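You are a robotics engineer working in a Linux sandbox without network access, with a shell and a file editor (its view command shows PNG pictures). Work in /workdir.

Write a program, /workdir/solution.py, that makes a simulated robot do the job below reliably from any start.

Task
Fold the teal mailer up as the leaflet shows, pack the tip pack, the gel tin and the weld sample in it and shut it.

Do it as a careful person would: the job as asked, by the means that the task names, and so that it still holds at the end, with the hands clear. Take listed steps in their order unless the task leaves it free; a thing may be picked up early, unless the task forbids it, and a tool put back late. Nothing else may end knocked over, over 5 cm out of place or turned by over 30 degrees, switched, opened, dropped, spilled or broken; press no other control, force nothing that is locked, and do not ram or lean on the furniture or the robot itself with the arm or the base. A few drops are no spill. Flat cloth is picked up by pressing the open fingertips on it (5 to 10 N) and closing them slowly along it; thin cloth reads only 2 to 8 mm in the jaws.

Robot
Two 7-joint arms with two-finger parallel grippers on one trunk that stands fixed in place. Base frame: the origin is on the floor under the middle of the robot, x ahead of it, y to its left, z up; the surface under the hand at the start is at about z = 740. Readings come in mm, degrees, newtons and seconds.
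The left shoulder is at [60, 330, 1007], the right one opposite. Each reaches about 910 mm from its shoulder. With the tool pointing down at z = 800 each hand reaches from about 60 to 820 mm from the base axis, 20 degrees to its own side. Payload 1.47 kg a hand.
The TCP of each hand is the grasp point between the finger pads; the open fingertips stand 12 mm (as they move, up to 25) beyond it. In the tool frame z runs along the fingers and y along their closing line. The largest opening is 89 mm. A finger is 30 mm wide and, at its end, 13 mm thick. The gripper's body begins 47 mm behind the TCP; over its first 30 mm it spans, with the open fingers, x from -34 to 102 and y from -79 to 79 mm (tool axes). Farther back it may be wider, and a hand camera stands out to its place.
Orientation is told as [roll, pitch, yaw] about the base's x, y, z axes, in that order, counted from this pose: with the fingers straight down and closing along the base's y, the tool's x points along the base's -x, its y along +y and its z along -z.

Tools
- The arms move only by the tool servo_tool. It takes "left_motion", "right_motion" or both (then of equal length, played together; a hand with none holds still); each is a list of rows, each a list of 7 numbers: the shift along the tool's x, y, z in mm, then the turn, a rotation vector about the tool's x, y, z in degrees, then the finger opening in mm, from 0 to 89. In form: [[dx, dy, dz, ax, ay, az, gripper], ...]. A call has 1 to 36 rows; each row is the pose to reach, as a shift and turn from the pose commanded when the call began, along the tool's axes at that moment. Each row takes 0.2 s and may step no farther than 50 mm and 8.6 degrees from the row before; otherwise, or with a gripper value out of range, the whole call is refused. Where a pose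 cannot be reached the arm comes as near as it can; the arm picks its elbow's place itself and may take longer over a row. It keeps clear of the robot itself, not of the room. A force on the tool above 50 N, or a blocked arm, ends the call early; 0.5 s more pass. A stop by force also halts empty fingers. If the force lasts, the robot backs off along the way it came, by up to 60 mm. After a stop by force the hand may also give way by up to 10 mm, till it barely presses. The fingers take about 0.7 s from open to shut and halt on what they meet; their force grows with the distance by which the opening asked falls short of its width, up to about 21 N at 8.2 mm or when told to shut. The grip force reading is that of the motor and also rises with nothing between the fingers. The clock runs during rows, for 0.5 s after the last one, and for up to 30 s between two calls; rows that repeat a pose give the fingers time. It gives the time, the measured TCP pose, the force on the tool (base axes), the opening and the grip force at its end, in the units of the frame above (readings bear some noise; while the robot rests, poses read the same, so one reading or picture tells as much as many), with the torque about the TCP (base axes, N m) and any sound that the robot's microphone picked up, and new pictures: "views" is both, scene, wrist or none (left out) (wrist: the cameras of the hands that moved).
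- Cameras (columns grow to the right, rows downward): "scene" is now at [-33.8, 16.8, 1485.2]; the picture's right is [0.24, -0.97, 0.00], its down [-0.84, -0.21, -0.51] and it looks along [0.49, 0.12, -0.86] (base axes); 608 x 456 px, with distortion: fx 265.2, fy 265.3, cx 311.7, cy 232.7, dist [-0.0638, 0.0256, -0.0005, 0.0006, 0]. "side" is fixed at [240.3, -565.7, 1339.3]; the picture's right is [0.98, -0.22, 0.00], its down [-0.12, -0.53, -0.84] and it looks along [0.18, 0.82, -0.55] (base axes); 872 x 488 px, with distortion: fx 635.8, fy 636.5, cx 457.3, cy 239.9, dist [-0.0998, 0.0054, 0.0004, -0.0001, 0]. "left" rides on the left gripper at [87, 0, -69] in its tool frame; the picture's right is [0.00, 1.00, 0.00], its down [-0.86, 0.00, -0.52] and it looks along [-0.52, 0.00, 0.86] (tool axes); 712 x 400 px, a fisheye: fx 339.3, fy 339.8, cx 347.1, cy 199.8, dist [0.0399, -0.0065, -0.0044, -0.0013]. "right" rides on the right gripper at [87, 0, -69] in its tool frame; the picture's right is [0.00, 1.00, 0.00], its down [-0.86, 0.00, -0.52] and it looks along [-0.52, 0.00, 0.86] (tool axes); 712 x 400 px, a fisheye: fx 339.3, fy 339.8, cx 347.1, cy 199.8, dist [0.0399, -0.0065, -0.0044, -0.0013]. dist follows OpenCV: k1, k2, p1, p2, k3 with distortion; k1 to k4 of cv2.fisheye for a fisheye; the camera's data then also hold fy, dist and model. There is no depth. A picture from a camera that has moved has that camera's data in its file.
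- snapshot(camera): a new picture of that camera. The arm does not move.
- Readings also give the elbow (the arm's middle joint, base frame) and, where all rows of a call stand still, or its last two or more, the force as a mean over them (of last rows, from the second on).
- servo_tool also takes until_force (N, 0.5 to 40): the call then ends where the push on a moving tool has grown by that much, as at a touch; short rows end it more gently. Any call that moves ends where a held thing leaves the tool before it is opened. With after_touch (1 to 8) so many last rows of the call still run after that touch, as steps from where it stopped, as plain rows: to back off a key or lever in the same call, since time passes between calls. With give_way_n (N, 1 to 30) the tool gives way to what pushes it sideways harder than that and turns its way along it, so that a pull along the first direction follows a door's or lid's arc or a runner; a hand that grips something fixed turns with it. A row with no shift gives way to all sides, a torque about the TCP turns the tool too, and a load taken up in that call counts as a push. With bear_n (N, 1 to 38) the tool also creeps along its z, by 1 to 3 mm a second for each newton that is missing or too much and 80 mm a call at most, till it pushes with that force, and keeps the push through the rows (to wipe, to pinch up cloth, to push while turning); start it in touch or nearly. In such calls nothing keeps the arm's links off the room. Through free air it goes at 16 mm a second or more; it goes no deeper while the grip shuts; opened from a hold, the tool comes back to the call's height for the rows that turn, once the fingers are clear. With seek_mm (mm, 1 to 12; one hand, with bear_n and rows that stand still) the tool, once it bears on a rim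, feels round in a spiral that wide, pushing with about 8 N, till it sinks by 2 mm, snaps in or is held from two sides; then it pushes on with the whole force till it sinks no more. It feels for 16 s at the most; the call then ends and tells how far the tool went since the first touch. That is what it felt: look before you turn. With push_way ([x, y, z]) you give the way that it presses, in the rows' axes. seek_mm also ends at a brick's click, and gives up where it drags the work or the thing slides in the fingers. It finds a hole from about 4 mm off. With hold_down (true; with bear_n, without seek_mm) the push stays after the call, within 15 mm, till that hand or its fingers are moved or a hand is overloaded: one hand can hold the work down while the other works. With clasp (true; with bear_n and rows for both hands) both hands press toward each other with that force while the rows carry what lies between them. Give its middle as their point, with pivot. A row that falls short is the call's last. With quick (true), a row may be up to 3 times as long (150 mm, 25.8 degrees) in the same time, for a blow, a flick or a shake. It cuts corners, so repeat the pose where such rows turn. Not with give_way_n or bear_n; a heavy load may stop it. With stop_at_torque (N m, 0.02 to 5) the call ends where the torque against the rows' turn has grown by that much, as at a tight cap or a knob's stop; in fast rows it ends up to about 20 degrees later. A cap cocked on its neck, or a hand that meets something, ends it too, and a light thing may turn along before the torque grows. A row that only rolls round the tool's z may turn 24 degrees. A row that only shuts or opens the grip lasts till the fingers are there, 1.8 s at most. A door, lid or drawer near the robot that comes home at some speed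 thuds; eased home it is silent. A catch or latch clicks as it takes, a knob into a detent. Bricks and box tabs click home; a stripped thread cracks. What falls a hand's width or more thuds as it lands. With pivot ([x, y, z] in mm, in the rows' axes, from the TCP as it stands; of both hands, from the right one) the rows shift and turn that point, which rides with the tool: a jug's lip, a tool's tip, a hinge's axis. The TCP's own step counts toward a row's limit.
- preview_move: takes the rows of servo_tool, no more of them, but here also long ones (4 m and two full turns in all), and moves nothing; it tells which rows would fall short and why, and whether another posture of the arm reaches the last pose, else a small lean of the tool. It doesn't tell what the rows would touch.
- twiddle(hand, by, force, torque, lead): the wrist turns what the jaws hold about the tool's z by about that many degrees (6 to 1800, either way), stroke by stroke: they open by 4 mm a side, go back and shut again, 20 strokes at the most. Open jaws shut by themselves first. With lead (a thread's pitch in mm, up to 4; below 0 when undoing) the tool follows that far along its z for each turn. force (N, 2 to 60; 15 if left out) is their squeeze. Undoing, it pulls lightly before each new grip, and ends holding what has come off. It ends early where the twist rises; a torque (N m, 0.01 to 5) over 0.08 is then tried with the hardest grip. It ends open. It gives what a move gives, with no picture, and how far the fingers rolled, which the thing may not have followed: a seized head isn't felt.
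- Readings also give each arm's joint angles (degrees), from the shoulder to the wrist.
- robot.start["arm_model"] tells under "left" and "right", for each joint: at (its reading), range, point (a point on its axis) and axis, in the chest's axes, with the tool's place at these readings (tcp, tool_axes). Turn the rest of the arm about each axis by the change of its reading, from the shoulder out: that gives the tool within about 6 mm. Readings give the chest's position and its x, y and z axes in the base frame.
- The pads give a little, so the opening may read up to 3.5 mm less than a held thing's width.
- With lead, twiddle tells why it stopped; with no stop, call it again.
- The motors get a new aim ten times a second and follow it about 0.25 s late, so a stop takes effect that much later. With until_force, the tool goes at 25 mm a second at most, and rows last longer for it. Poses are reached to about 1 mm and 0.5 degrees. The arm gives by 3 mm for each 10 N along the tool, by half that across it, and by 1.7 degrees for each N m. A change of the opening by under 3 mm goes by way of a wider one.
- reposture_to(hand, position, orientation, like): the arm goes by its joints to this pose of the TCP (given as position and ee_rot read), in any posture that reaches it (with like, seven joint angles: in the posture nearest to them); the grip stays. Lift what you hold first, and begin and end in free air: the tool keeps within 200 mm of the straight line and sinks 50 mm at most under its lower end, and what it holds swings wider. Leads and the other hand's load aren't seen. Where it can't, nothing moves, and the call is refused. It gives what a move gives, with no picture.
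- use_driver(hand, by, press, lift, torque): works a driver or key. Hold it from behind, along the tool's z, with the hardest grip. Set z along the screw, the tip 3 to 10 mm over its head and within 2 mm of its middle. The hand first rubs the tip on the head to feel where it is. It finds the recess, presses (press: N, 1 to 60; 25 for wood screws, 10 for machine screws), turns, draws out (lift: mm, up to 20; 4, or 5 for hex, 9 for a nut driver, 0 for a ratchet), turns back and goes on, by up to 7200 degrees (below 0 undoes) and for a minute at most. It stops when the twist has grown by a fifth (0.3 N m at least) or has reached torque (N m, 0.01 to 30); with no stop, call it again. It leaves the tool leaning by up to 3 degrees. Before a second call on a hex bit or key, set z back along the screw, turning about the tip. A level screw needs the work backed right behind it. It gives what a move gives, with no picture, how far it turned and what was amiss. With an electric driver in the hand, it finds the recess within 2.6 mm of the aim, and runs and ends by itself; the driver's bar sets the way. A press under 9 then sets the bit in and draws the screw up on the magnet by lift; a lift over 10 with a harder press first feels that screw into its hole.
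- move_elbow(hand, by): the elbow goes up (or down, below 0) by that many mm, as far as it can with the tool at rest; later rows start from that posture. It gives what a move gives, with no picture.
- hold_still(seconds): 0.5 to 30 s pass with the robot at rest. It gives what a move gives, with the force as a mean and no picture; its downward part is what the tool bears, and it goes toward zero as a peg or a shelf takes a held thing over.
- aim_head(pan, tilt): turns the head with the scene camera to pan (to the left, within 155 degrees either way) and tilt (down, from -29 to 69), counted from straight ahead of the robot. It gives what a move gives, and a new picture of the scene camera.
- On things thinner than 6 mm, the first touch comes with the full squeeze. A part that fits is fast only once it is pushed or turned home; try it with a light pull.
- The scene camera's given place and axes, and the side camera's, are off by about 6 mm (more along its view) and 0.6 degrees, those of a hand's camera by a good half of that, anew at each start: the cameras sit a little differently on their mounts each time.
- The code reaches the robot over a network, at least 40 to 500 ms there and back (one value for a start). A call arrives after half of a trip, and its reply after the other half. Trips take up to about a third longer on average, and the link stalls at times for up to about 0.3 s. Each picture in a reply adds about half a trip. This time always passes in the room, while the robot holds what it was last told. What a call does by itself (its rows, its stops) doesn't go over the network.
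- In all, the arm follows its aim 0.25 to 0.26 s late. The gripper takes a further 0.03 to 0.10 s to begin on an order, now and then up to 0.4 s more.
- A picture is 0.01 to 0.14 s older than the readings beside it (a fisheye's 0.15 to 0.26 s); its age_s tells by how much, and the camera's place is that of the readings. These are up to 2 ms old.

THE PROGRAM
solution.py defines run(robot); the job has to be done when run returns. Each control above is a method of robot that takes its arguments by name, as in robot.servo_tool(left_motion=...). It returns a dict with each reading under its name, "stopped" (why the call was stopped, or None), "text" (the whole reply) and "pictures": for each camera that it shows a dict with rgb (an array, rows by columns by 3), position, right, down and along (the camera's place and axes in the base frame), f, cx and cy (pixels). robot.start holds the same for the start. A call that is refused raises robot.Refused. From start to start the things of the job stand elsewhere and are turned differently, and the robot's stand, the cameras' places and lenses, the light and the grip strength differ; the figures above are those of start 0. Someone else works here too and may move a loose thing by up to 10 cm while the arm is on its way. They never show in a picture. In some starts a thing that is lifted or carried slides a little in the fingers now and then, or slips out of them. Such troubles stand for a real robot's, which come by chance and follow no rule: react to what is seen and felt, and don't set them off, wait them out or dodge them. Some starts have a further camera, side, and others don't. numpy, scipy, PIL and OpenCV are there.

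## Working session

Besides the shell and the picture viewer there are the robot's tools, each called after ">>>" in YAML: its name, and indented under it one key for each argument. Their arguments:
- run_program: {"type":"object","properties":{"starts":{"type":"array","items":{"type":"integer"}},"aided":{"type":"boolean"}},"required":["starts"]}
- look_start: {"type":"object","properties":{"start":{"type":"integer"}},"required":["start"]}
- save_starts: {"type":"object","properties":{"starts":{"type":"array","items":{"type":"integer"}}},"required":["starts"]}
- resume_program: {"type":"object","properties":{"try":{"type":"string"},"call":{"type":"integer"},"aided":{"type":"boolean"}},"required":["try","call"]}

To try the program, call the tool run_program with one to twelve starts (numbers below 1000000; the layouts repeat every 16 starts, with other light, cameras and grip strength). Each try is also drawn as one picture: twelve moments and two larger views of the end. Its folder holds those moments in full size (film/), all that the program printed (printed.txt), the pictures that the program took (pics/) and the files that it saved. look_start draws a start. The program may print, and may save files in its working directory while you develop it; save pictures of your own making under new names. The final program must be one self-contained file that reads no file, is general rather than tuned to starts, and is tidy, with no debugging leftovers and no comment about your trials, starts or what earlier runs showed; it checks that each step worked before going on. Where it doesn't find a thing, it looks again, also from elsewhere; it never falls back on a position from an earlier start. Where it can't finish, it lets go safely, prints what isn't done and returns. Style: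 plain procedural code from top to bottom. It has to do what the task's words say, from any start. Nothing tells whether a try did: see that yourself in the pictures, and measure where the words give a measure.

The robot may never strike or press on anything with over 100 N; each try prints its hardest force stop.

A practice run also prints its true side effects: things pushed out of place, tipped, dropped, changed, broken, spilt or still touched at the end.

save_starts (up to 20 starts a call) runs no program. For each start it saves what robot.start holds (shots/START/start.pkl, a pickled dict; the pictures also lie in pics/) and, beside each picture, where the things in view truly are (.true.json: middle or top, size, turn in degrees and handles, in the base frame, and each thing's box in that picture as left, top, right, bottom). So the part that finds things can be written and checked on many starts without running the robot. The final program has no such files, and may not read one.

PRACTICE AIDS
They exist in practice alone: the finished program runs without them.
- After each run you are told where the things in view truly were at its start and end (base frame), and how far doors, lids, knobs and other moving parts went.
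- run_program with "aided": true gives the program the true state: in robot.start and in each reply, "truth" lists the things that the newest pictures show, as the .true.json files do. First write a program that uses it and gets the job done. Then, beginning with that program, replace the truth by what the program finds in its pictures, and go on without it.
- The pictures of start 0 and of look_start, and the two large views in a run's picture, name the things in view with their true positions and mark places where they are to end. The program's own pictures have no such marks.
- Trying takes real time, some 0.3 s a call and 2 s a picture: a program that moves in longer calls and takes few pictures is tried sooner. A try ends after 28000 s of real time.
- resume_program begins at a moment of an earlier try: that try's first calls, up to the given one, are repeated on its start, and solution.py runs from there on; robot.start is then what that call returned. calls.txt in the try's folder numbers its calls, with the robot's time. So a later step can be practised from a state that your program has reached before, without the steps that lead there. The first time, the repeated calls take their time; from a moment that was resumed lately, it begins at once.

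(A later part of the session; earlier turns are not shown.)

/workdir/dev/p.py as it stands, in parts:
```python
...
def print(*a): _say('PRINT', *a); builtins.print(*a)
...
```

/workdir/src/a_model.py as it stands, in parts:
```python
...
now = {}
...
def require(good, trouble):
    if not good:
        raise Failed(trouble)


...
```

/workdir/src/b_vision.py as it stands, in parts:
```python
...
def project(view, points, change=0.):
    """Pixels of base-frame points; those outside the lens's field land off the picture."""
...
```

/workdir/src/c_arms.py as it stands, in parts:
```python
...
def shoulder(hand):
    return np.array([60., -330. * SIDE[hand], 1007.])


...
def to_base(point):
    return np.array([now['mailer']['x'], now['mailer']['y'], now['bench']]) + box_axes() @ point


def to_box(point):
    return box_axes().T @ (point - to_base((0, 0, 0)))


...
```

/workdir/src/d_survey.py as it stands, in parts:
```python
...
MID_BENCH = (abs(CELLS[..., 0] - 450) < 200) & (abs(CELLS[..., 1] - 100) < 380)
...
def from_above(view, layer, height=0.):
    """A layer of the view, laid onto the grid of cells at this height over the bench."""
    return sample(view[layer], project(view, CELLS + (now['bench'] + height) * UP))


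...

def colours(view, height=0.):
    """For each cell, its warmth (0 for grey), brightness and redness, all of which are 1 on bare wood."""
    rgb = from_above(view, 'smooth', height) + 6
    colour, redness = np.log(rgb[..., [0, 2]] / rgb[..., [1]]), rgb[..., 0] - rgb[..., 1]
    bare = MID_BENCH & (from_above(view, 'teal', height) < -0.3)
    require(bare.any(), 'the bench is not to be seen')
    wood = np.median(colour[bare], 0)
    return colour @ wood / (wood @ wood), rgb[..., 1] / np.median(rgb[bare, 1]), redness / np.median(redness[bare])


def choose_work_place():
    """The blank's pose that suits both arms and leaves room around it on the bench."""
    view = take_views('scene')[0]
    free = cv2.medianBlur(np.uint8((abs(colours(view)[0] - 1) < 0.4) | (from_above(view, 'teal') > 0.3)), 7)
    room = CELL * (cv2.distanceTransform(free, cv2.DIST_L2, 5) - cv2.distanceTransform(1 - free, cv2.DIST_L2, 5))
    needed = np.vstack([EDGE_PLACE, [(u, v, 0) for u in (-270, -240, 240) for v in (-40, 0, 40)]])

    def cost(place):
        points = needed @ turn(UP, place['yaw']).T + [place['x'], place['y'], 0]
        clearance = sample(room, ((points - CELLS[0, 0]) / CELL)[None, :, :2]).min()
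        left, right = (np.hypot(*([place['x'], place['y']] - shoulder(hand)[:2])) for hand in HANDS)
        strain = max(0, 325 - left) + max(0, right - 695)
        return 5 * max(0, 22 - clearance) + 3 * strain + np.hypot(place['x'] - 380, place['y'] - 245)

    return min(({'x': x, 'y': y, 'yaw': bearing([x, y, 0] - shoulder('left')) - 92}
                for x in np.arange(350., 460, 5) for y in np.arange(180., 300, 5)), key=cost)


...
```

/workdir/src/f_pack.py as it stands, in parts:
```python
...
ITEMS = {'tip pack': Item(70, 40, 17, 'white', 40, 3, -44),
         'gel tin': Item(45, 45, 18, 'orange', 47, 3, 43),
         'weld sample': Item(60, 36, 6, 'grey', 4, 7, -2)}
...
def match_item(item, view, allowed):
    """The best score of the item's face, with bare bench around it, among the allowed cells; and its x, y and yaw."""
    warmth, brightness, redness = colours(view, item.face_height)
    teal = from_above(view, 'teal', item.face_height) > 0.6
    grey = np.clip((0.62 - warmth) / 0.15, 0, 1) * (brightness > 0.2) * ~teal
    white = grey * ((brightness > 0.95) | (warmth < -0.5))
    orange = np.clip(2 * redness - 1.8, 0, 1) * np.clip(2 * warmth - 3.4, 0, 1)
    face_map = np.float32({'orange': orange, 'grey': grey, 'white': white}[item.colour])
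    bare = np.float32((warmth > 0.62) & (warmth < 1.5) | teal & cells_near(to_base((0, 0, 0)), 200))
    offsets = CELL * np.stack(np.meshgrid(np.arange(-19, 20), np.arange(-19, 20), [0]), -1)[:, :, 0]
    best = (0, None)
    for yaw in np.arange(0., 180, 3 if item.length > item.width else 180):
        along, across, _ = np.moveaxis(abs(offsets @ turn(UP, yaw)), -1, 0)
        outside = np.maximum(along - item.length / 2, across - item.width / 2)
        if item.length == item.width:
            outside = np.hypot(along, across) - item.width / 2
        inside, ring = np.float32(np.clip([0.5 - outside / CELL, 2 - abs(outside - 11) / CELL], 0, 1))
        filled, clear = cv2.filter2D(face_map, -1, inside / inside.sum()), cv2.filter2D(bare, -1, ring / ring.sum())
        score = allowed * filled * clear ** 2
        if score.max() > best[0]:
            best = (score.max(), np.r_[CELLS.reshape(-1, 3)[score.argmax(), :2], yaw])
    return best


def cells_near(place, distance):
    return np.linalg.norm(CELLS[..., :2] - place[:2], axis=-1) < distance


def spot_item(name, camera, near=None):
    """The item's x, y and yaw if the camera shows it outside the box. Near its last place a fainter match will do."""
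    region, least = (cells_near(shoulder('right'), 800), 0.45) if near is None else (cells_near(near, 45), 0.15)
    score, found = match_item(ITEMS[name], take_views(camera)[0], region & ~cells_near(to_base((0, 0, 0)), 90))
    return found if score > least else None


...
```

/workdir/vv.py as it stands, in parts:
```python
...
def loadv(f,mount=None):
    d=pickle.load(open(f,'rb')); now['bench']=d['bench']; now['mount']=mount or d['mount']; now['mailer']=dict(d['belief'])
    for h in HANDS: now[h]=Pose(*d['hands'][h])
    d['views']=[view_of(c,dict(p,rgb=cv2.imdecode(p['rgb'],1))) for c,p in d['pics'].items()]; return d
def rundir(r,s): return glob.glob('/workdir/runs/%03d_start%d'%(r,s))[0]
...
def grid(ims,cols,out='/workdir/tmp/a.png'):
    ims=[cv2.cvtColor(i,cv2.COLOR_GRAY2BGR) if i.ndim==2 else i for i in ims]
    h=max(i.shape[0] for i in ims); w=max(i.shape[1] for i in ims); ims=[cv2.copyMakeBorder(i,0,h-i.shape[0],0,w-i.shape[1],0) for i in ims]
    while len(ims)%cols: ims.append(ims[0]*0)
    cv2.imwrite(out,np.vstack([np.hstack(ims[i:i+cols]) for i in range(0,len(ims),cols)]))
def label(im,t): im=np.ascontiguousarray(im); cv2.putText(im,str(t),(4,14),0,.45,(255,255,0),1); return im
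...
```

```bash
cd /workdir && cat > tmp/tin.py <<'EOF'
exec(open('/workdir/vv.py').read())
fs=[rundir(72,144)+'/v%d_spot_item-spot_item.pkl'%k for k in (1164,1167,1170)]
for s in (150,154):
    fs.append(sorted(glob.glob(rundir(72,s)+'/v*_spot_item*.pkl'))[-1])
fs.append(sorted(glob.glob(rundir(72,150)+'/v*_spot_item*.pkl'))[-7])
ims=[]
for f in fs:
    d=loadv(f); v=d['views'][0]; c=np.array(d['truth']['gel tin']['centre'],float)+[0,0,9]
    px=project(v,c); im=v['rgb'][:,:,::-1].copy(); cv2.circle(im,tuple(int(x) for x in px),3,(255,0,255),1)
    w,b,r=colours(v,18); m=cells_near(c,15)
    bare = MID_BENCH & (from_above(v, 'teal', 18) < -0.3); rgb=from_above(v,'smooth',18)
    print(f[-45:],v['camera'],'tin rgb',np.median(rgb[m],0),'wood',np.median(rgb[bare],0),bare.sum(),'w,b,r',np.median(w[m]),np.median(b[m]),np.median(r[m]))
    ims.append(label(im,f[-45:]))
grid(ims,2)
EOF
python3 tmp/tin.py
```

```text
ns/072_start144/v1164_spot_item-spot_item.pkl right tin rgb [177.   90.4   8.9] wood [134.5 102.6  73.6] 14439 w,b,r 4.594919 0.8870785 2.538396
ns/072_start144/v1167_spot_item-spot_item.pkl right tin rgb [129.2  65.3   3.9] wood [126.3  95.7  67.8] 13180 w,b,r 4.801237 0.7010734 2.0266848
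ns/072_start144/v1170_spot_item-spot_item.pkl right tin rgb [214.2 114.3  36.1] wood [135.5 102.7  72.9] 10041 w,b,r 3.0249934 1.1062983 3.0475457
ns/072_start150/v1371_spot_item-spot_item.pkl right tin rgb [252.9 215.6 188.6] wood [122.8  92.8  63.1] 13944 w,b,r 0.44025448 2.242595 1.18868
ns/072_start154/v1436_spot_item-spot_item.pkl right tin rgb [247.6 205.3 179.3] wood [127.6  97.3  66.5] 7277 w,b,r 0.49091536 2.045116 1.2578859
ns/072_start150/v1160_spot_item-spot_item.pkl right tin rgb [111.3  54.4   4.3] wood [117.3  87.2  57.7] 9625 w,b,r 3.7550426 0.64797807 1.7445937
```

View /workdir/tmp/a.png

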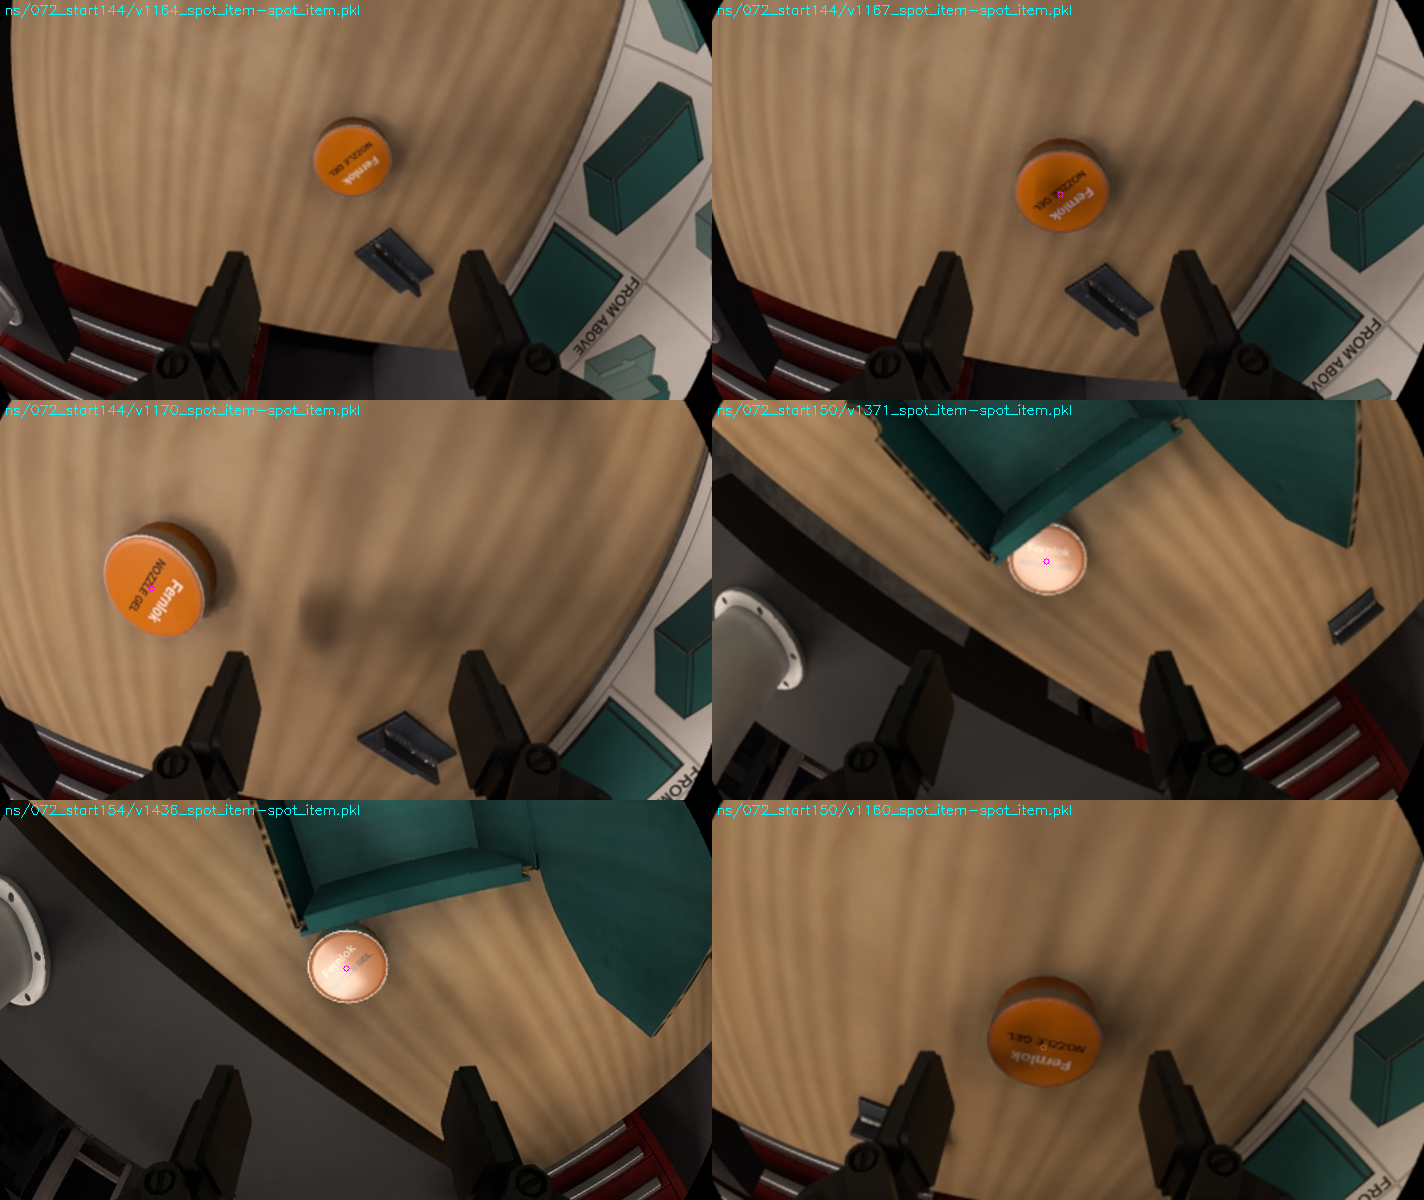

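```bash
cd /workdir && sed -i 's/(1164,1167,1170)/(1212,1215,1219)/' tmp/tin.py && sed -i 's/^for s in (150,154):/for s in ():/; /\[-7\]/d' tmp/tin.py && python3 tmp/tin.py; cat evi.py
```

```text
ns/072_start144/v1212_spot_item-spot_item.pkl right tin rgb [177.9 102.3  50.6] wood [128.3  98.2  69.7] 18055 w,b,r 2.1231158 1.039727 2.4314244
ns/072_start144/v1215_spot_item-spot_item.pkl right tin rgb [166.8  99.5  58.1] wood [120.9  92.   65.3] 15705 w,b,r 1.8618528 1.0765184 2.3620112
ns/072_start144/v1219_spot_item-spot_item.pkl right tin rgb [202.4 147.6 129.7] wood [131.2  99.5  70.9] 10931 w,b,r 0.77401644 1.4555978 1.6062999
import os; os.environ['OMP_NUM_THREADS']=os.environ['OPENBLAS_NUM_THREADS']='1'
from vv import *
import multiprocessing as mp
cv2.setNumThreads(1)
def one(f):
    d=loadv(f); out=[]
    for v in d['views']:
        if v['camera']=='left': continue
        close=len(d['views'])==1 and v['camera']=='right'
        for n,it in ITEMS.items():
            t=d['truth'].get(n)
            if not t: continue
            c=np.array(t['centre'],float); inbox=np.hypot(*to_box(c)[:2])<90
            if close and np.hypot(*(c-now['right'].tcp)[:2])>45: continue
            if inbox or (n=='weld sample' and np.hypot(*to_box(np.array(d['truth']['tip pack']['centre']))[:2])>90): continue
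            al=np.linalg.norm((CELLS - shoulder('right'))[..., :2], axis=-1) < 800
            if close: al&=np.linalg.norm(CELLS[..., :2] - c[:2], axis=-1) < 130
            al&=~cells_near(to_base((0,0,0)),90)
            s,p=match_item(it,v,al); s2,p2=match_item(it,v,al&(np.linalg.norm(CELLS[..., :2] - c[:2], axis=-1) >35))
            if p is None: p=np.zeros(3)
            e=now['right'].axes.T@[*(p[:2]-c[:2]),0]
            out.append((n,'close' if close else v['camera'],inbox,s,s2,e[0],e[1],0 if n=='gel tin' else (p[2]-t['yaw']+90)%180-90,f[14:35],p2))
    return out
if __name__=='__main__':
    fs=[]
    for a in sys.argv[1:]:
      for d0 in sorted(glob.glob('/workdir/runs/%s'%a.replace(':','_start'))):
        p=sorted(glob.glob(d0+'/v*_item*.pkl')); fs+=p or sorted(glob.glob(d0+'/v*park-achieve.pkl'))[-1:]
    R=sum(mp.Pool(2).map(one,fs),[]); G={}
    for r in R: G.setdefault(r[:3],[]).append(r)
    np.set_printoptions(precision=2)
    for k,rs in sorted(G.items()):
        a=np.array([r[3:8] for r in rs]); print(k,len(a),'min',a.min(0),'med',np.median(a,0),'max',a.max(0))
    for r in R:
        if not r[2] and (r[3]<.5 or r[4]>r[3]-.2 or np.hypot(r[5],r[6])>7 or abs(r[7])>8): print(r[:2],np.array(r[3:8]),r[8:])
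```

View /workdir/tmp/a.png

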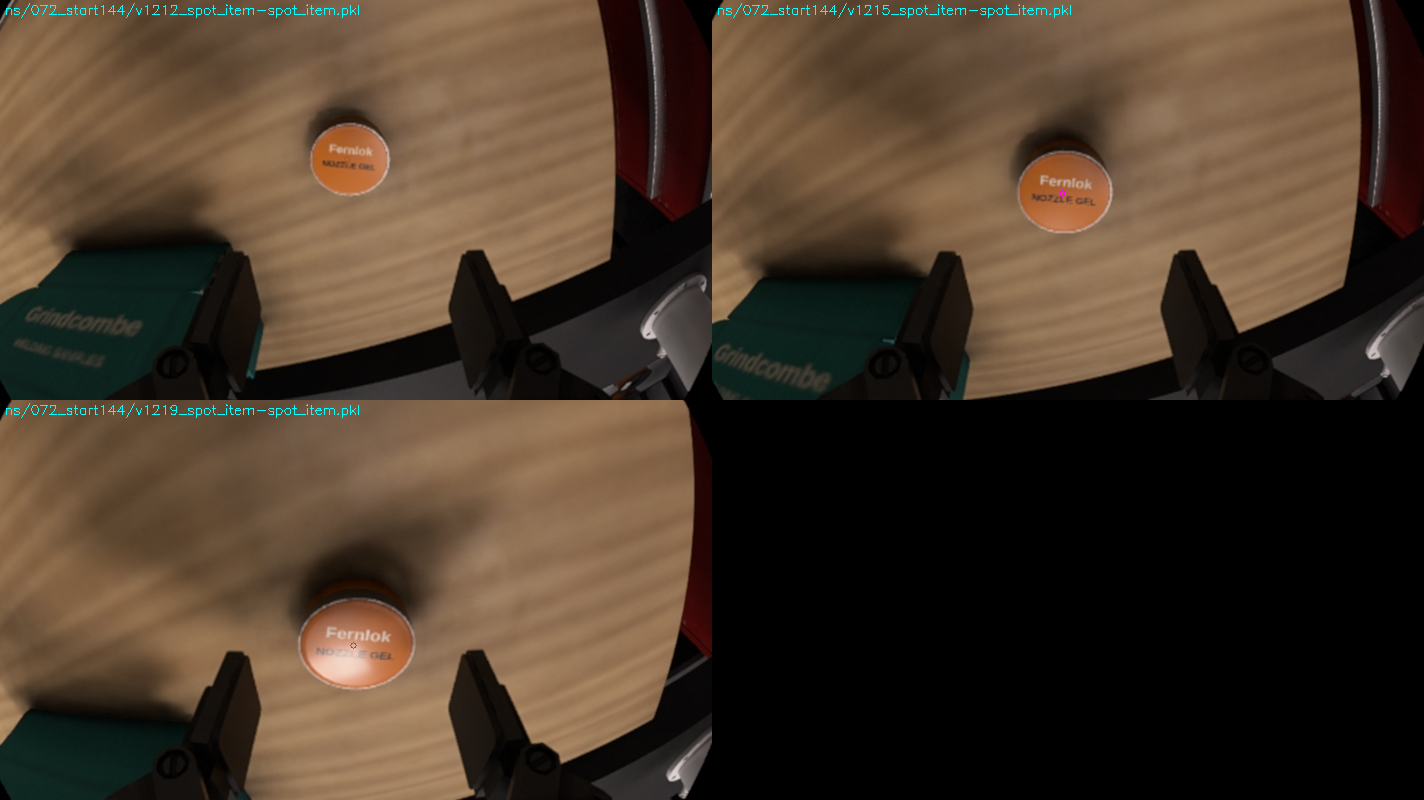

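```bash
cd /workdir && ls runs | tail -80 | tr '\n' ' '; nproc; ls runs/*/v*spot_item*.pkl | wc -l; cat > tmp/tin2.py <<'EOF'
import os; os.environ['OMP_NUM_THREADS']=os.environ['OPENBLAS_NUM_THREADS']='1'
exec(open('/workdir/vv.py').read())
import multiprocessing as mp
cv2.setNumThreads(1)
def one(f):
    try: d=loadv(f)
    except Exception as e: return None
    v=d['views'][0]; t=d['truth'].get('gel tin')
    if not t or len(d['views'])>1: return None
    c=np.array(t['centre'],float)
    if np.hypot(*to_box(c)[:2])<100: return None
    if v['camera']=='right' and np.hypot(*(c-now['right'].tcp)[:2])>45: return None
    rgb=from_above(v,'smooth',18); lin=(rgb/255)**2.2; r=lin[...,0]-lin[...,1]
    bare = MID_BENCH & (from_above(v, 'teal', 18) < -0.3); r/=np.median(r[bare])
    w,b,red=colours(v,18); m=cells_near(c,18); wood=bare&~cells_near(c,45)&(abs(w-1)<.3)
    return (f[14:36],v['camera'],*np.percentile(r[m],[20,50]),*np.percentile(r[wood],[95,99.5]),np.median(w[m]),np.median(b[m]),np.percentile(b[wood],99.5),np.percentile(rgb[wood,0],99.5))
fs=sorted(glob.glob('/workdir/runs/*/v*spot_item*.pkl'))
R=[r for r in mp.Pool(2).map(one,fs) if r]
for cam in ('scene','right'):
    a=np.array([r[2:] for r in R if r[1]==cam]); print(cam,len(a)); print(np.percentile(a,[0,5,50,95,100],0).round(2).tolist())
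np.set_printoptions(precision=2)
for r in R:
    if r[6]<2.6: print(r[:2],np.array(r[2:]))
EOF
time python3 tmp/tin2.py
```

```text
064_start68 064_start72 064_start73 064_start75 064_start77 064_start79 065_start80 065_start81 065_start82 065_start83 065_start84 065_start85 065_start86 065_start89 065_start90 065_start91 065_start92 065_start94 066_start100 066_start101 066_start102 066_start103 066_start104 066_start106 066_start108 066_start109 066_start111 066_start96 066_start97 066_start99 067_start104 067_start114 067_start115 067_start116 067_start117 067_start119 067_start120 067_start121 067_start123 067_start124 067_start125 067_start126 068_start128 068_start129 068_start130 068_start131 068_start132 068_start133 068_start134 068_start135 068_start136 068_start137 068_start138 068_start139 069_start134 069_start135 069_start140 069_start141 069_start142 069_start143 070_start144 070_start145 070_start146 070_start147 070_start148 070_start149 071_start135 071_start149 072_start135 072_start144 072_start148 072_start149 072_start150 072_start151 072_start152 072_start153 072_start154 072_start155 072_start156 072_start157 2
697
scene 128
[[0.32, 0.35, 1.14, 1.21, 0.17, 0.63, 1.15, 157.34], [1.34, 1.45, 1.2, 1.26, 2.5, 0.64, 1.17, 162.97], [2.56, 2.8, 1.31, 1.44, 3.06, 0.9, 1.23, 178.87], [3.14, 3.47, 1.45, 1.6, 3.52, 0.96, 1.28, 208.29], [3.74, 4.15, 1.49, 1.66, 4.02, 1.14, 1.32, 247.25]]
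right 183
[[0.49, 0.7, 1.19, 1.25, 0.37, 0.5, 1.2, 136.84], [0.78, 1.11, 1.25, 1.32, 1.8, 0.6, 1.22, 148.99], [1.83, 2.4, 1.55, 1.67, 4.09, 0.81, 1.39, 173.42], [3.08, 3.88, 2.0, 2.17, 5.17, 1.22, 1.56, 199.34], [4.89, 6.57, 3.88, 4.02, 6.35, 2.23, 1.93, 222.0]]
('067_start104/v1086_spo', 'right') [  2.86   3.63   1.49   1.58   1.79   1.16   1.38 189.6 ]
('067_start104/v1089_spo', 'right') [  2.17   2.76   1.58   1.68   2.26   0.98   1.42 178.57]
('067_start104/v1091_spo', 'right') [  1.58   2.31   1.55   1.64   2.23   0.92   1.41 183.07]
('070_start145/v1214_spo', 'scene') [  1.87   2.1    1.28   1.44   2.51   0.84   1.21 186.27]
('070_start145/v1245_spo', 'scene') [  2.89   3.11   1.28   1.44   2.53   0.99   1.21 186.3 ]
('070_start147/v1068_spo', 'scene') [  0.32   0.35   1.42   1.54   0.17   1.14   1.25 170.06]
('070_start147/v1177_spo', 'scene') [  2.09   2.27   1.31   1.44   2.55   0.81   1.21 169.95]
('072_start144/v1212_spo', 'right') [  2.7    3.09   1.41   1.61   2.21   1.04   1.34 167.74]
('072_start144/v1215_spo', 'right') [  2.51   3.06   1.46   1.7    1.86   1.08   1.38 162.31]
('072_start144/v1219_spo', 'right') [  2.03   2.49   1.44   1.59   0.93   1.41   1.38 173.09]
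('072_start144/v1254_spo', 'right') [  2.73   3.09   1.41   1.6    2.18   1.04   1.34 195.78]
('072_start144/v1257_spo', 'right') [  2.48   3.01   1.48   1.71   1.89   1.06   1.38 195.68]
('072_start144/v1261_spo', 'right') [  2.04   2.48   1.45   1.58   0.88   1.45   1.38 171.04]
('072_start144/v1301_spo', 'right') [  2.71   3.09   1.41   1.61   2.16   1.05   1.34 189.77]
('072_start144/v1305_spo', 'right') [  2.55   3.06   1.49   1.73   1.92   1.06   1.38 199.39]
('072_start144/v1308_spo', 'right') [  1.88   2.4    1.46   1.57   0.88   1.42   1.38 183.97]
('072_start150/v1247_spo', 'scene') [  1.95   2.13   1.26   1.35   2.49   0.82   1.21 170.93]
('072_start150/v1255_spo', 'right') [  2.68   3.04   1.76   1.92   0.44   2.23   1.41 172.61]
('072_start150/v1309_spo', 'scene') [  1.96   2.14   1.25   1.35   2.5    0.82   1.21 171.1 ]
('072_start150/v1318_spo', 'right') [  1.62   2.03   1.74   1.9    0.37   2.22   1.41 182.44]
('072_start150/v1363_spo', 'scene') [  1.96   2.14   1.26   1.35   2.5    0.82   1.21 171.04]
('072_start150/v1371_spo', 'right') [  2.84   3.15   1.74   1.9    0.46   2.21   1.41 170.83]
('072_start154/v1307_spo', 'scene') [  2.48   2.75   1.36   1.48   2.17   0.97   1.26 173.84]
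('072_start154/v1315_spo', 'right') [  1.46   2.66   1.55   1.65   0.55   1.94   1.32 173.79]
('072_start154/v1369_spo', 'scene') [  2.52   2.75   1.36   1.49   2.18   0.97   1.26 173.88]
('072_start154/v1377_spo', 'right') [  2.26   2.91   1.53   1.62   0.53   2.     1.32 164.89]
('072_start154/v1428_spo', 'scene') [  2.49   2.73   1.36   1.48   2.17   0.97   1.26 173.93]
('072_start154/v1436_spo', 'right') [  2.11   3.02   1.55   1.65   0.52   2.01   1.33 166.61]
real	1m4.179s
user	1m12.679s
sys	0m21.844s
```

```bash
cd /workdir && grep -n "colours(" src/*.py && python3 - <<'EOF'
import re
p='src/d_survey.py'; s=open(p).read()
old=s[s.index('def colours'):s.index('def choose_work_place')]
new='''def colours(view, height=0.):
    """For each cell, its warmth (0 for grey), brightness and redness (all 1 on bare wood), and how unlike wood it is."""
    rgb = from_above(view, 'smooth', height) + 6
    colour, redness = np.log(rgb[..., [0, 2]] / rgb[..., [1]]), rgb[..., 0] - rgb[..., 1]
    bare = MID_BENCH & (from_above(view, 'teal', height) < -0.3)
    require(bare.any(), 'the bench is not to be seen')
    wood = np.median(colour[bare], 0)
    return (colour @ wood / (wood @ wood), rgb[..., 1] / np.median(rgb[bare, 1]), redness / np.median(redness[bare]),
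            np.linalg.norm(colour - wood, axis=-1))


'''
s=s.replace(old,new).replace('For each cell, its warmth (0 for grey), brightness and redness (all 1 on bare wood), and how unlike wood it is.','Per cell: warmth (0 for grey), brightness and redness, all 1 on bare wood; and how unlike wood its colour is.'); open(p,'w').write(s)
p='src/f_pack.py'; s=open(p).read()
s=s.replace("warmth, brightness, redness = colours","warmth, brightness, redness, unlike = colours")
s=s.replace("""    face_map = np.float32({'orange': orange, 'grey'""","""    in_glare = np.clip(2 * redness * brightness - 3, 0, 1) * np.clip(25 * unlike - 2, 0, 1)
    face_map = np.float32({'orange': np.maximum(orange, in_glare), 'grey'""")
open(p,'w').write(s)
EOF
cat > tmp/tin3.py <<'EOF'
import os; os.environ['OMP_NUM_THREADS']=os.environ['OPENBLAS_NUM_THREADS']='1'
exec(open('/workdir/vv.py').read())
import multiprocessing as mp
cv2.setNumThreads(1)
def one(f):
    try: d=loadv(f)
    except Exception as e: return None
    v=d['views'][0]; t=d['truth'].get('gel tin')
    if not t or len(d['views'])>1: return None
    c=np.array(t['centre'],float)
    inbox=np.hypot(*to_box(c)[:2])<100
    over=v['camera']=='right' and np.hypot(*(c-now['right'].tcp)[:2])<45
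    al=cells_near(shoulder('right'),800)&~cells_near(to_base((0,0,0)),90)
    s,p=match_item(ITEMS['gel tin'],v,al&cells_near(c,30)); s2,p2=match_item(ITEMS['gel tin'],v,al&~cells_near(c,45))
    e=np.hypot(*(p-c)[:2]) if p is not None else 99
    kind='inbox' if inbox else 'over' if over else v['camera']
    return (f[14:36],kind,s,e,s2,p2)
fs=sorted(glob.glob('/workdir/runs/*/v*spot_item*.pkl'))
R=[r for r in mp.Pool(2).map(one,fs) if r]
for cam in ('scene','over','right','left','inbox'):
    a=np.array([r[2:5] for r in R if r[1]==cam]); 
    if len(a): print(cam,len(a)); print(np.percentile(a,[0,5,50,95,100],0).round(2).tolist())
np.set_printoptions(precision=2)
for r in R:
    if (r[1] in('scene','over') and (r[2]<.6 or r[3]>6)) or r[4]>.15: print(r[:2],np.array(r[2:5]),r[5])
EOF
time python3 tmp/tin3.py
```

```text
src/d_survey.py:62:def colours(view, height=0.):
src/d_survey.py:75:    free = cv2.medianBlur(np.uint8((abs(colours(view)[0] - 1) < 0.4) | (from_above(view, 'teal') > 0.3)), 7)
src/f_pack.py:13:    warmth, brightness, redness = colours(view, item.face_height)
scene 128
[[0.0, 0.0, 0.0], [0.66, 1.0, 0.0], [0.9, 3.0, 0.03], [0.96, 5.1, 0.08], [0.98, 99.0, 0.09]]
over 183
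[[0.43, 0.0, 0.01], [0.55, 0.0, 0.02], [0.9, 1.41, 0.09], [0.96, 6.32, 0.19], [0.97, 9.22, 0.26]]
right 173
[[0.0, 0.0, 0.0], [0.0, 2.0, 0.01], [0.3, 14.87, 0.09], [0.84, 99.0, 0.21], [0.95, 99.0, 0.3]]
left 1
[[0.4, 24.33, 0.22], [0.4, 24.33, 0.22], [0.4, 24.33, 0.22], [0.4, 24.33, 0.22], [0.4, 24.33, 0.22]]
inbox 212
[[0.0, 99.0, 0.0], [0.0, 99.0, 0.0], [0.0, 99.0, 0.03], [0.0, 99.0, 0.19], [0.0, 99.0, 0.3]]
('066_start100/v0880_spo', 'right') [ 0.49 12.17  0.18] [ 309. -330.    0.]
('066_start100/v0885_spo', 'right') [0.35 3.61 0.18] [ 285. -327.    0.]
('066_start100/v0939_spo', 'over') [0.73 6.32 0.13] [ 348. -438.    0.]
('066_start100/v0941_spo', 'over') [0.55 6.32 0.23] [ 306. -339.    0.]
('066_start100/v0944_spo', 'over') [0.52 9.22 0.14] [ 315. -339.    0.]
('066_start100/v0947_spo', 'over') [0.72 6.32 0.12] [ 351. -435.    0.]
('066_start100/v0950_spo', 'over') [0.58 6.32 0.2 ] [ 306. -339.    0.]
('066_start100/v0953_spo', 'over') [0.49 9.22 0.18] [ 312. -342.    0.]
('066_start100/v0955_spo', 'over') [0.73 6.32 0.12] [ 354. -435.    0.]
('066_start100/v0958_spo', 'over') [0.55 6.32 0.2 ] [ 309. -339.    0.]
('066_start100/v1016_spo', 'inbox') [ 0.   99.    0.27] [ 579. -333.    0.]
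('066_start101/v0849_spo', 'right') [ 0.   28.07  0.3 ] [ 336. -189.    0.]
('066_start101/v0950_spo', 'inbox') [ 0.   99.    0.23] [ 432. -198.    0.]
('066_start102/v1054_spo', 'right') [ 0.   99.    0.21] [ 285. -198.    0.]
('066_start102/v1059_spo', 'right') [ 0.   99.    0.23] [ 291. -177.    0.]
('066_start102/v1064_spo', 'right') [ 0.   99.    0.18] [ 276. -186.    0.]
('066_start104/v0904_spo', 'scene') [0.72 6.71 0.09] [597. -54.   0.]
('066_start108/v1326_spo', 'right') [ 0.16 27.07  0.16] [390. -75.   0.]
('066_start111/v1046_spo', 'right') [ 0.   29.73  0.24] [ 303. -135.    0.]
('066_start111/v1057_spo', 'right') [ 0.   99.    0.22] [ 297. -123.    0.]
('066_start111/v1117_spo', 'over') [0.94 2.24 0.16] [ 396. -138.    0.]
('066_start97/v1073_spot', 'over') [0.86 4.12 0.16] [ 180. -480.    0.]
('066_start97/v1127_spot', 'inbox') [ 0.   99.    0.22] [ 270. -270.    0.]
('066_start99/v0992_spot', 'right') [0.61 3.16 0.15] [ 120. -480.    0.]
('067_start104/v1076_spo', 'scene') [0.59 5.   0.07] [492.   0.   0.]
('067_start104/v1086_spo', 'over') [0.56 3.16 0.07] [ 264. -171.    0.]
('067_start104/v1091_spo', 'over') [0.48 3.61 0.14] [477. -36.   0.]
('067_start114/v0979_spo', 'right') [ 0.15 24.02  0.19] [ 348. -291.    0.]
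('067_start114/v0988_spo', 'right') [ 0.2  15.52  0.15] [ 420. -228.    0.]
('067_start114/v1046_spo', 'over') [0.96 1.   0.17] [ 297. -222.    0.]
('067_start114/v1202_spo', 'inbox') [ 0.  99.   0.2] [ 249. -234.    0.]
('067_start116/v0963_spo', 'right') [0.49 6.08 0.15] [ 294. -339.    0.]
('067_start116/v0967_spo', 'right') [ 0.32 12.17  0.21] [ 285. -327.    0.]
('067_start116/v1025_spo', 'over') [0.65 3.61 0.17] [ 339. -342.    0.]
('067_start116/v1028_spo', 'over') [0.45 6.08 0.15] [ 330. -366.    0.]
('067_start116/v1066_spo', 'over') [0.66 3.61 0.17] [ 333. -342.    0.]
('067_start116/v1069_spo', 'over') [0.46 6.08 0.14] [ 330. -366.    0.]
('067_start116/v1109_spo', 'over') [0.62 3.61 0.16] [ 339. -342.    0.]
('067_start116/v1111_spo', 'over') [0.46 6.08 0.15] [ 333. -363.    0.]
('067_start116/v1152_spo', 'over') [0.64 3.61 0.15] [ 339. -342.    0.]
('067_start116/v1154_spo', 'over') [0.5  6.32 0.14] [ 432. -354.    0.]
('067_start117/v0953_spo', 'right') [ 0.02 29.73  0.16] [ 435. -177.    0.]
('067_start117/v0962_spo', 'right') [ 0.   29.07  0.18] [ 339. -180.    0.]
('067_start117/v1081_spo', 'inbox') [ 0.   99.    0.19] [ 567. -195.    0.]
('067_start117/v1089_spo', 'inbox') [ 0.   99.    0.22] [ 561. -183.    0.]
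('067_start119/v1096_spo', 'right') [0.79 5.39 0.17] [ 372. -429.    0.]
('067_start123/v0953_spo', 'over') [0.91 2.24 0.15] [ 120. -456.    0.]
('067_start124/v1127_spo', 'right') [ 0.13 27.07  0.21] [393. -75.   0.]
('067_start124/v1315_spo', 'over') [0.95 1.   0.26] [ 126. -480.    0.]
('067_start124/v1319_spo', 'over') [0.97 2.   0.16] [ 279. -231.    0.]
('067_start124/v1385_spo', 'inbox') [ 0.   99.    0.21] [ 291. -480.    0.]
('069_start134/v0988_spo', 'scene') [0.87 6.32 0.07] [501.   9.   0.]
('069_start134/v0998_spo', 'right') [ 0.   99.    0.18] [ 279. -198.    0.]
('069_start134/v1003_spo', 'right') [ 0.   99.    0.28] [ 288. -177.    0.]
('069_start134/v1008_spo', 'right') [ 0.   99.    0.16] [ 285. -177.    0.]
('069_start134/v1058_spo', 'scene') [0.87 6.32 0.07] [501.   9.   0.]
('069_start134/v1068_spo', 'over') [0.94 2.   0.15] [ 297. -174.    0.]
('069_start140/v0920_spo', 'right') [ 0.27 24.08  0.18] [393. -78.   0.]
('069_start142/v1014_spo', 'over') [0.96 2.   0.19] [ 240. -162.    0.]
('069_start143/v0850_spo', 'right') [ 0.   99.    0.21] [ 297. -123.    0.]
('069_start143/v0906_spo', 'over') [0.9  2.24 0.15] [ 435. -120.    0.]
('070_start145/v1140_spo', 'over') [0.92 1.41 0.24] [ 273. -303.    0.]
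('070_start145/v1143_spo', 'over') [0.89 1.41 0.24] [ 294. -279.    0.]
('070_start145/v1145_spo', 'over') [0.77 4.12 0.22] [ 297. -291.    0.]
('070_start145/v1311_spo', 'inbox') [ 0.  99.   0.3] [ 273. -282.    0.]
('070_start146/v1104_spo', 'over') [0.95 1.   0.16] [ 291. -225.    0.]
('070_start146/v1293_spo', 'inbox') [ 0.   99.    0.17] [ 243. -234.    0.]
('070_start147/v1068_spo', 'scene') [ 0. 99.  0.] [588. 270.   0.]
('070_start147/v1070_spo', 'left') [ 0.4  24.33  0.22] [ 345. -138.    0.]
('070_start148/v0893_spo', 'right') [ 0.43 12.17  0.18] [ 303. -330.    0.]
('070_start148/v0901_spo', 'right') [ 0.18 11.4   0.17] [ 180. -480.    0.]
('070_start148/v1021_spo', 'right') [ 0.31 24.02  0.16] [ 399. -255.    0.]
('070_start148/v1202_spo', 'over') [0.73 6.32 0.09] [ 288. -438.    0.]
('070_start148/v1204_spo', 'over') [0.61 6.32 0.16] [ 348. -339.    0.]
('070_start148/v1206_spo', 'over') [0.47 9.22 0.14] [ 339. -366.    0.]
('070_start148/v1382_spo', 'inbox') [ 0.   99.    0.25] [ 225. -159.    0.]
('070_start148/v1394_spo', 'inbox') [ 0.   99.    0.17] [ 348. -336.    0.]
('070_start148/v1451_spo', 'inbox') [ 0.   99.    0.27] [222.  -6.   0.]
('070_start148/v1463_spo', 'inbox') [ 0.   99.    0.18] [ 351. -333.    0.]
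('072_start144/v1164_spo', 'over') [0.96 1.   0.15] [ 291. -177.    0.]
('072_start148/v0899_spo', 'right') [ 0.43 12.17  0.18] [ 306. -333.    0.]
('072_start148/v0903_spo', 'right') [ 0.31 15.81  0.16] [ 297. -315.    0.]
('072_start148/v0959_spo', 'over') [0.72 6.32 0.09] [ 321. -354.    0.]
('072_start148/v0961_spo', 'over') [0.55 6.32 0.15] [ 348. -327.    0.]
('072_start148/v0964_spo', 'over') [0.43 9.22 0.15] [ 354. -342.    0.]
('072_start148/v1026_spo', 'inbox') [ 0.   99.    0.21] [ 579. -336.    0.]
('072_start149/v0902_spo', 'right') [ 0.   29.83  0.15] [ 336. -192.    0.]
('072_start149/v0910_spo', 'right') [ 0.   29.83  0.27] [ 333. -180.    0.]
('072_start150/v0910_spo', 'right') [ 0.   99.    0.25] [ 285. -189.    0.]
('072_start150/v1154_spo', 'over') [0.95 2.   0.16] [ 297. -174.    0.]
('072_start154/v1152_spo', 'right') [0.79 4.24 0.17] [ 384. -126.    0.]
('072_start154/v1157_spo', 'right') [0.9  3.   0.25] [ 384. -123.    0.]
('072_start154/v1217_spo', 'over') [0.87 0.   0.25] [ 282. -282.    0.]
('072_start155/v0948_spo', 'over') [0.93 2.24 0.16] [ 330. -243.    0.]
('072_start155/v1007_spo', 'inbox') [ 0.   99.    0.18] [ 267. -465.    0.]
('072_start155/v1011_spo', 'inbox') [ 0.   99.    0.16] [ 309. -216.    0.]
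('072_start156/v1129_spo', 'right') [ 0.19 27.07  0.22] [390. -75.   0.]
('072_start156/v1217_spo', 'over') [0.94 1.   0.23] [ 126. -480.    0.]
('072_start156/v1221_spo', 'over') [0.94 2.   0.16] [ 318. -219.    0.]
real	2m17.060s
user	3m11.961s
sys	0m47.427s
```

```bash
cd /workdir && for s in 151 152; do echo == $s; W=150 ./lg2 72 $s "checkpoint fold_ears_right" "Trouble" | tail -32; done
```

```text
== 151
== checkpoint fold_ears_R 855.6 real 1356 err [-0.5 1.2 -0.1] {L fr ear:23}
 posture L [18 -27 -30 120 -13 84 82]
 posture R [-114 28 145 120 -16 85 126]
 posture R [24 35 46 88 -25 59 -96]
 posture L [-37 25 13 106 26 74 43]
 look look<look err [-0. 0.7 -0.1] {} mis 0.01 {L bk ear:-6, L fr ear:-39} 2s
896 fold_ears r [44 -36 86] F [0 1 -1] g 0.0 gf23 e1.5 
898 press_on<fold_ears r [44 -14 76] F [0 -1 0] g 0.0 gf23 e2.5 
902 press_on<fold_ears r [44 -14 10] F [-1 1 -1] g 0.0 gf23 e1.4 
903 press_on<fold_ears r [43 -13 4] F [1 -1 4] g 0.0 gf23 e2.9 R fr ear:84 
905 bear<press_on r [43 -13 3] F [3 -1 9] g 0.0 gf23 e6.2 
906 bear<press_on r [42 -13 3] F [5 -1 14] g 0.0 gf23 e9.9 
907 bear<press_on r [42 -13 3] F [7 -2 18] g 0.0 gf24 e14.1 y:262 
908 bear<press_on r [41 -12 3] F [9 -3 24] g 0.0 gf21 e17.4 
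911 travel<push_ear l [-142 86 52] F [-1 0 1] g 0.3 gf23 e2.2 
914 push_ear<fold_ears l [-112 24 21] F [-2 0 1] g 0.3 gf23 e2.0 bk:92, L bk ear:80 
920 push_ear<fold_ears l [-111 23 21] F [-2 0 1] g 0.3 gf23 e1.4 L bk ear:82 
922 push_ear<fold_ears l [-170 13 121] F [0 0 -1] g 0.3 gf23 e0.8 bk:86, L bk ear:46 
 posture L [-31 -5 1 141 41 52 96]
 look look<look err [-0.9 0.1 -0.1] {} mis 0.01 {L bk ear:46} 3s
936 travel<push_ear l [-157 54 49] F [-1 0 -1] g 0.3 gf23 e1.6 y:264 
940 push_ear<fold_ears l [-66 18 18] F [-1 0 0] g 0.3 gf23 e1.3 bk:82, L bk ear:143 
946 push_ear<fold_ears l [-99 20 18] F [-1 0 0] g 0.3 gf23 e0.6 bk:81, L bk ear:99 
948 push_ear<fold_ears l [-159 11 117] F [0 0 0] g 0.3 gf23 e1.1 L bk ear:81 
950 travel<push_ear l [-122 -94 46] F [1 1 0] g 0.3 gf22 e1.0 
951 push_ear<fold_ears l [-123 -92 38] F [-2 -3 7] g 0.8 e0.0 fr:78, L fr ear:-33, x:425, y:262 stops so far:1, the hardest at 50 N | stopped in row 3
PRINT Trouble with turning the L ears in:stopped in row 3 (L hand): passed its limit at 50 N (the readings are from after the stop)
== 152
== checkpoint fold_ears_R 540.3 real 886 err [-0.5 -0.6 0.7] {L fr ear:13}
 posture L [18 -26 -30 120 -13 84 82]
 posture R [-114 29 146 120 -16 84 126]
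 posture R [23 31 50 95 -26 56 -87]
 posture L [-49 21 24 113 22 73 41]
 look look<look err [0.1 -0.8 0.7] {} mis 0.01 {L bk ear:-7, L fr ear:-29} 3s
577 fold_ears r [43 -35 85] F [0 0 0] g 0.0 gf23 e0.7 
579 press_on<fold_ears r [42 -12 75] F [0 0 1] g 0.0 gf23 e1.6 
582 press_on<fold_ears r [42 -13 10] F [0 0 1] g 0.0 gf22 e1.3 
584 press_on<fold_ears r [42 -14 3] F [2 2 4] g 0.0 gf23 e3.1 R fr ear:84 
584 bear<press_on r [40 -13 3] F [3 -1 10] g 0.0 gf22 e6.6 y:262 
585 bear<press_on r [40 -13 3] F [7 -1 16] g 0.0 gf23 e10.2 
586 bear<press_on r [39 -13 2] F [9 0 23] g 0.0 gf22 e14.0 
588 travel<push_ear l [-141 81 53] F [0 1 0] g 0.0 gf23 e4.0 
592 push_ear<fold_ears l [-111 23 22] F [-1 0 -1] g 0.0 gf23 e2.0 bk:91, L bk ear:82, y:264 
597 push_ear<fold_ears l [-110 23 22] F [-1 0 1] g 0.0 gf23 e1.0 L bk ear:85 
599 push_ear<fold_ears l [-170 12 124] F [0 0 0] g 0.0 gf23 e2.5 bk:87, L bk ear:46 
 posture L [-35 -9 2 145 39 55 92]
 look look<look err [-1.5 -0.7 -0.1] {} mis 0.01 {L bk ear:47} 2s
610 travel<push_ear l [-155 51 49] F [0 0 0] g 0.0 gf22 e1.7 
613 push_ear<fold_ears l [-66 19 18] F [0 -1 -1] g 0.0 gf23 e2.0 bk:82, L bk ear:144 
618 push_ear<fold_ears l [-100 21 17] F [0 0 0] g 0.0 gf22 e1.9 L bk ear:98 
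619 push_ear<fold_ears l [-159 11 119] F [-1 0 0] g 0.0 gf23 e1.3 L bk ear:81 
621 travel<push_ear l [-128 -92 48] F [-1 0 1] g 0.0 gf23 e2.9 
622 push_ear<fold_ears l [-126 -90 34] F [-1 0 -1] g 0.0 e0.0 fr:75, L fr ear:-21, x:380, yaw:-105 stops so far:1, the hardest at 50 N | stopped in ro
PRINT Trouble with turning the L ears in:stopped in row 3 (L hand): passed its limit at 50 N (the readings are from after the stop)
```

```bash
cd /workdir && for d in runs/06[679]_start* runs/07[02]_start*; do [ -f $d/log.txt ] || continue; echo -n "${d#runs/} "; sed -n '1,/checkpoint fold_ears_right/p' $d/log.txt | grep -o "left front ear:-\?[0-9]*" | cut -d: -f2 | tail -5 | tr '\n' ' '; echo -n " | R "; sed -n '1,/checkpoint fold_back/p' $d/log.txt | grep -o "right front ear:-\?[0-9]*" | cut -d: -f2 | tail -2 | tr '\n' ' '; echo -n " | seen "; sed -n '/checkpoint fold_ears_right/,/checkpoint fold_ears_left/p' $d/log.txt | grep -o "'left front ear': -\?[0-9]*}$\|'left front ear': -\?[0-9]*} [0-9]*s" | head -1 | cut -d: -f2; done | cut -c1-100
```

```text
066_start100 -17 -22 -26 -29 -15  | R -29 -15  | seen  -14} 2s
066_start101 -16 -18 -22 -28 -16  | R -28 -16  | seen  -17} 3s
066_start102 -10 -21 -25 -28 -14  | R -28 -14  | seen  -14} 2s
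066_start103 -16 -19 -26 -29 -16  | R -29 -16  | seen  -18} 2s
066_start104 -21 -27 -30 -32 -18  | R -32 -18  | seen  -17} 2s
066_start106 -9 -17 -21 -28 -14  | R -28 -14  | seen  -15} 2s
066_start108 -25 -30 -31 -33 -18  | R -33 -18  | seen  -18} 4s
066_start109 -18 -21 -24 -28 -15  | R -28 -15  | seen  -15} 2s
066_start111 -22 -25 -28 -34 -19  | R -34 -19  | seen  -18} 4s
066_start96 -12 -17 -24 -26 -12  | R -26 -12  | seen  -13} 3s
066_start97 -8 -16 -21 -28 -14  | R -28 -14  | seen  -14} 3s
066_start99 -40 -42 -46 -49 -26  | R -49 -26  | seen  7}
067_start104 -14 -17 -21 -26 -13  | R -26 -13  | seen  -12} 2s
067_start114 -23 -26 -29 -40 -23  | R -40 -23  | seen  -22} 2s
067_start115 -25 -31 -34 -41 -26  | R -41 -26  | seen  -25} 2s
067_start116 -30 -49 -57 -69 -38  | R -69 -38  | seen  20}
067_start117 -17 -21 -27 -29 -17  | R -29 -17  | seen  -17} 2s
067_start119 -9 -16 -20 -25 -13  | R -25 -13  | seen  -14} 2s
067_start120 -41 -53 -69 -72 -39  | R -72 -39  | seen  23}
067_start121 -18 -22 -27 -31 -17  | R -31 -17  | seen  -18} 2s
067_start123 -10 -18 -24 -14  | R -24 -14  | seen  -16} 2s
067_start124 -8 -16 -19 -26 -13  | R -26 -13  | seen  -13} 1s
067_start125 -10 -18 -21 -25 -13  | R -25 -13  | seen  -14} 2s
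067_start126 -24 -28 -38 -43 -27  | R -43 -27  | seen  9}
069_start134 -17 -19 -23 -27 -14  | R -27 -14  | seen  -13} 1s
069_start135 -28 -30 -44 -50 -29  | R -50 -29  | seen  12}
069_start140 -10 -16 -21 -27 -17  | R -27 -17  | seen  -17} 2s
069_start141 -18 -22 -26 -28 -14  | R -28 -14  | seen  -15} 2s
069_start142 -24 -28 -33 -36 -21  | R -36 -21  | seen  -21} 2s
069_start143 -16 -22 -29 -31 -19  | R -31 -19  | seen  -18} 1s
070_start144 -40 -45 -50 -58 -34  | R -58 -34  | seen  16}
070_start145 -17 -20 -25 -29 -16  | R -29 -16  | seen  -16} 7s
070_start146 -38 -43 -52 -64 -36  | R -64 -36  | seen  19}
070_start147 -8 -15 -20 -28 -13  | R -28 -13  | seen  -13} 2s
070_start148 -10 -16 -18 -24 -13  | R -24 -13  | seen  -14} 2s
070_start149 -37 -40 -44 -52 -32  | R -52 -32  | seen 072_start135 -20 -24 -28 -29 -16  | R -29 -16 
072_start144 -18 -23 -28 -29 -16  | R -29 -16  | seen  -15} 4s
072_start148 -22 -28 -31 -33 -19  | R -33 -19  | seen  -18} 3s
072_start149 -9 -17 -22 -28 -13  | R -28 -13  | seen  -13} 1s
072_start150 -16 -19 -23 -28 -16  | R -28 -16  | seen  -14} 1s
072_start151 -47 -55 -64 -71 -40  | R -71 -40  | seen  23}
072_start152 -38 -44 -50 -55 -30  | R -55 -30  | seen  13}
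072_start153 -42 -46 -51 -56 -32  | R -56 -32  | seen  14}
072_start154 -26 -29 -40 -45 -26  | R -45 -26  | seen  -25} 4s
072_start155 -21 -25 -28 -29 -16  | R -29 -16  | seen  -15} 2s
072_start156 -11 -23 -26 -29 -16  | R -29 -16  | seen  -15} 3s
072_start157 -14 -18 -24 -28 -13  | R -28 -13  | seen  -12} 4s
```

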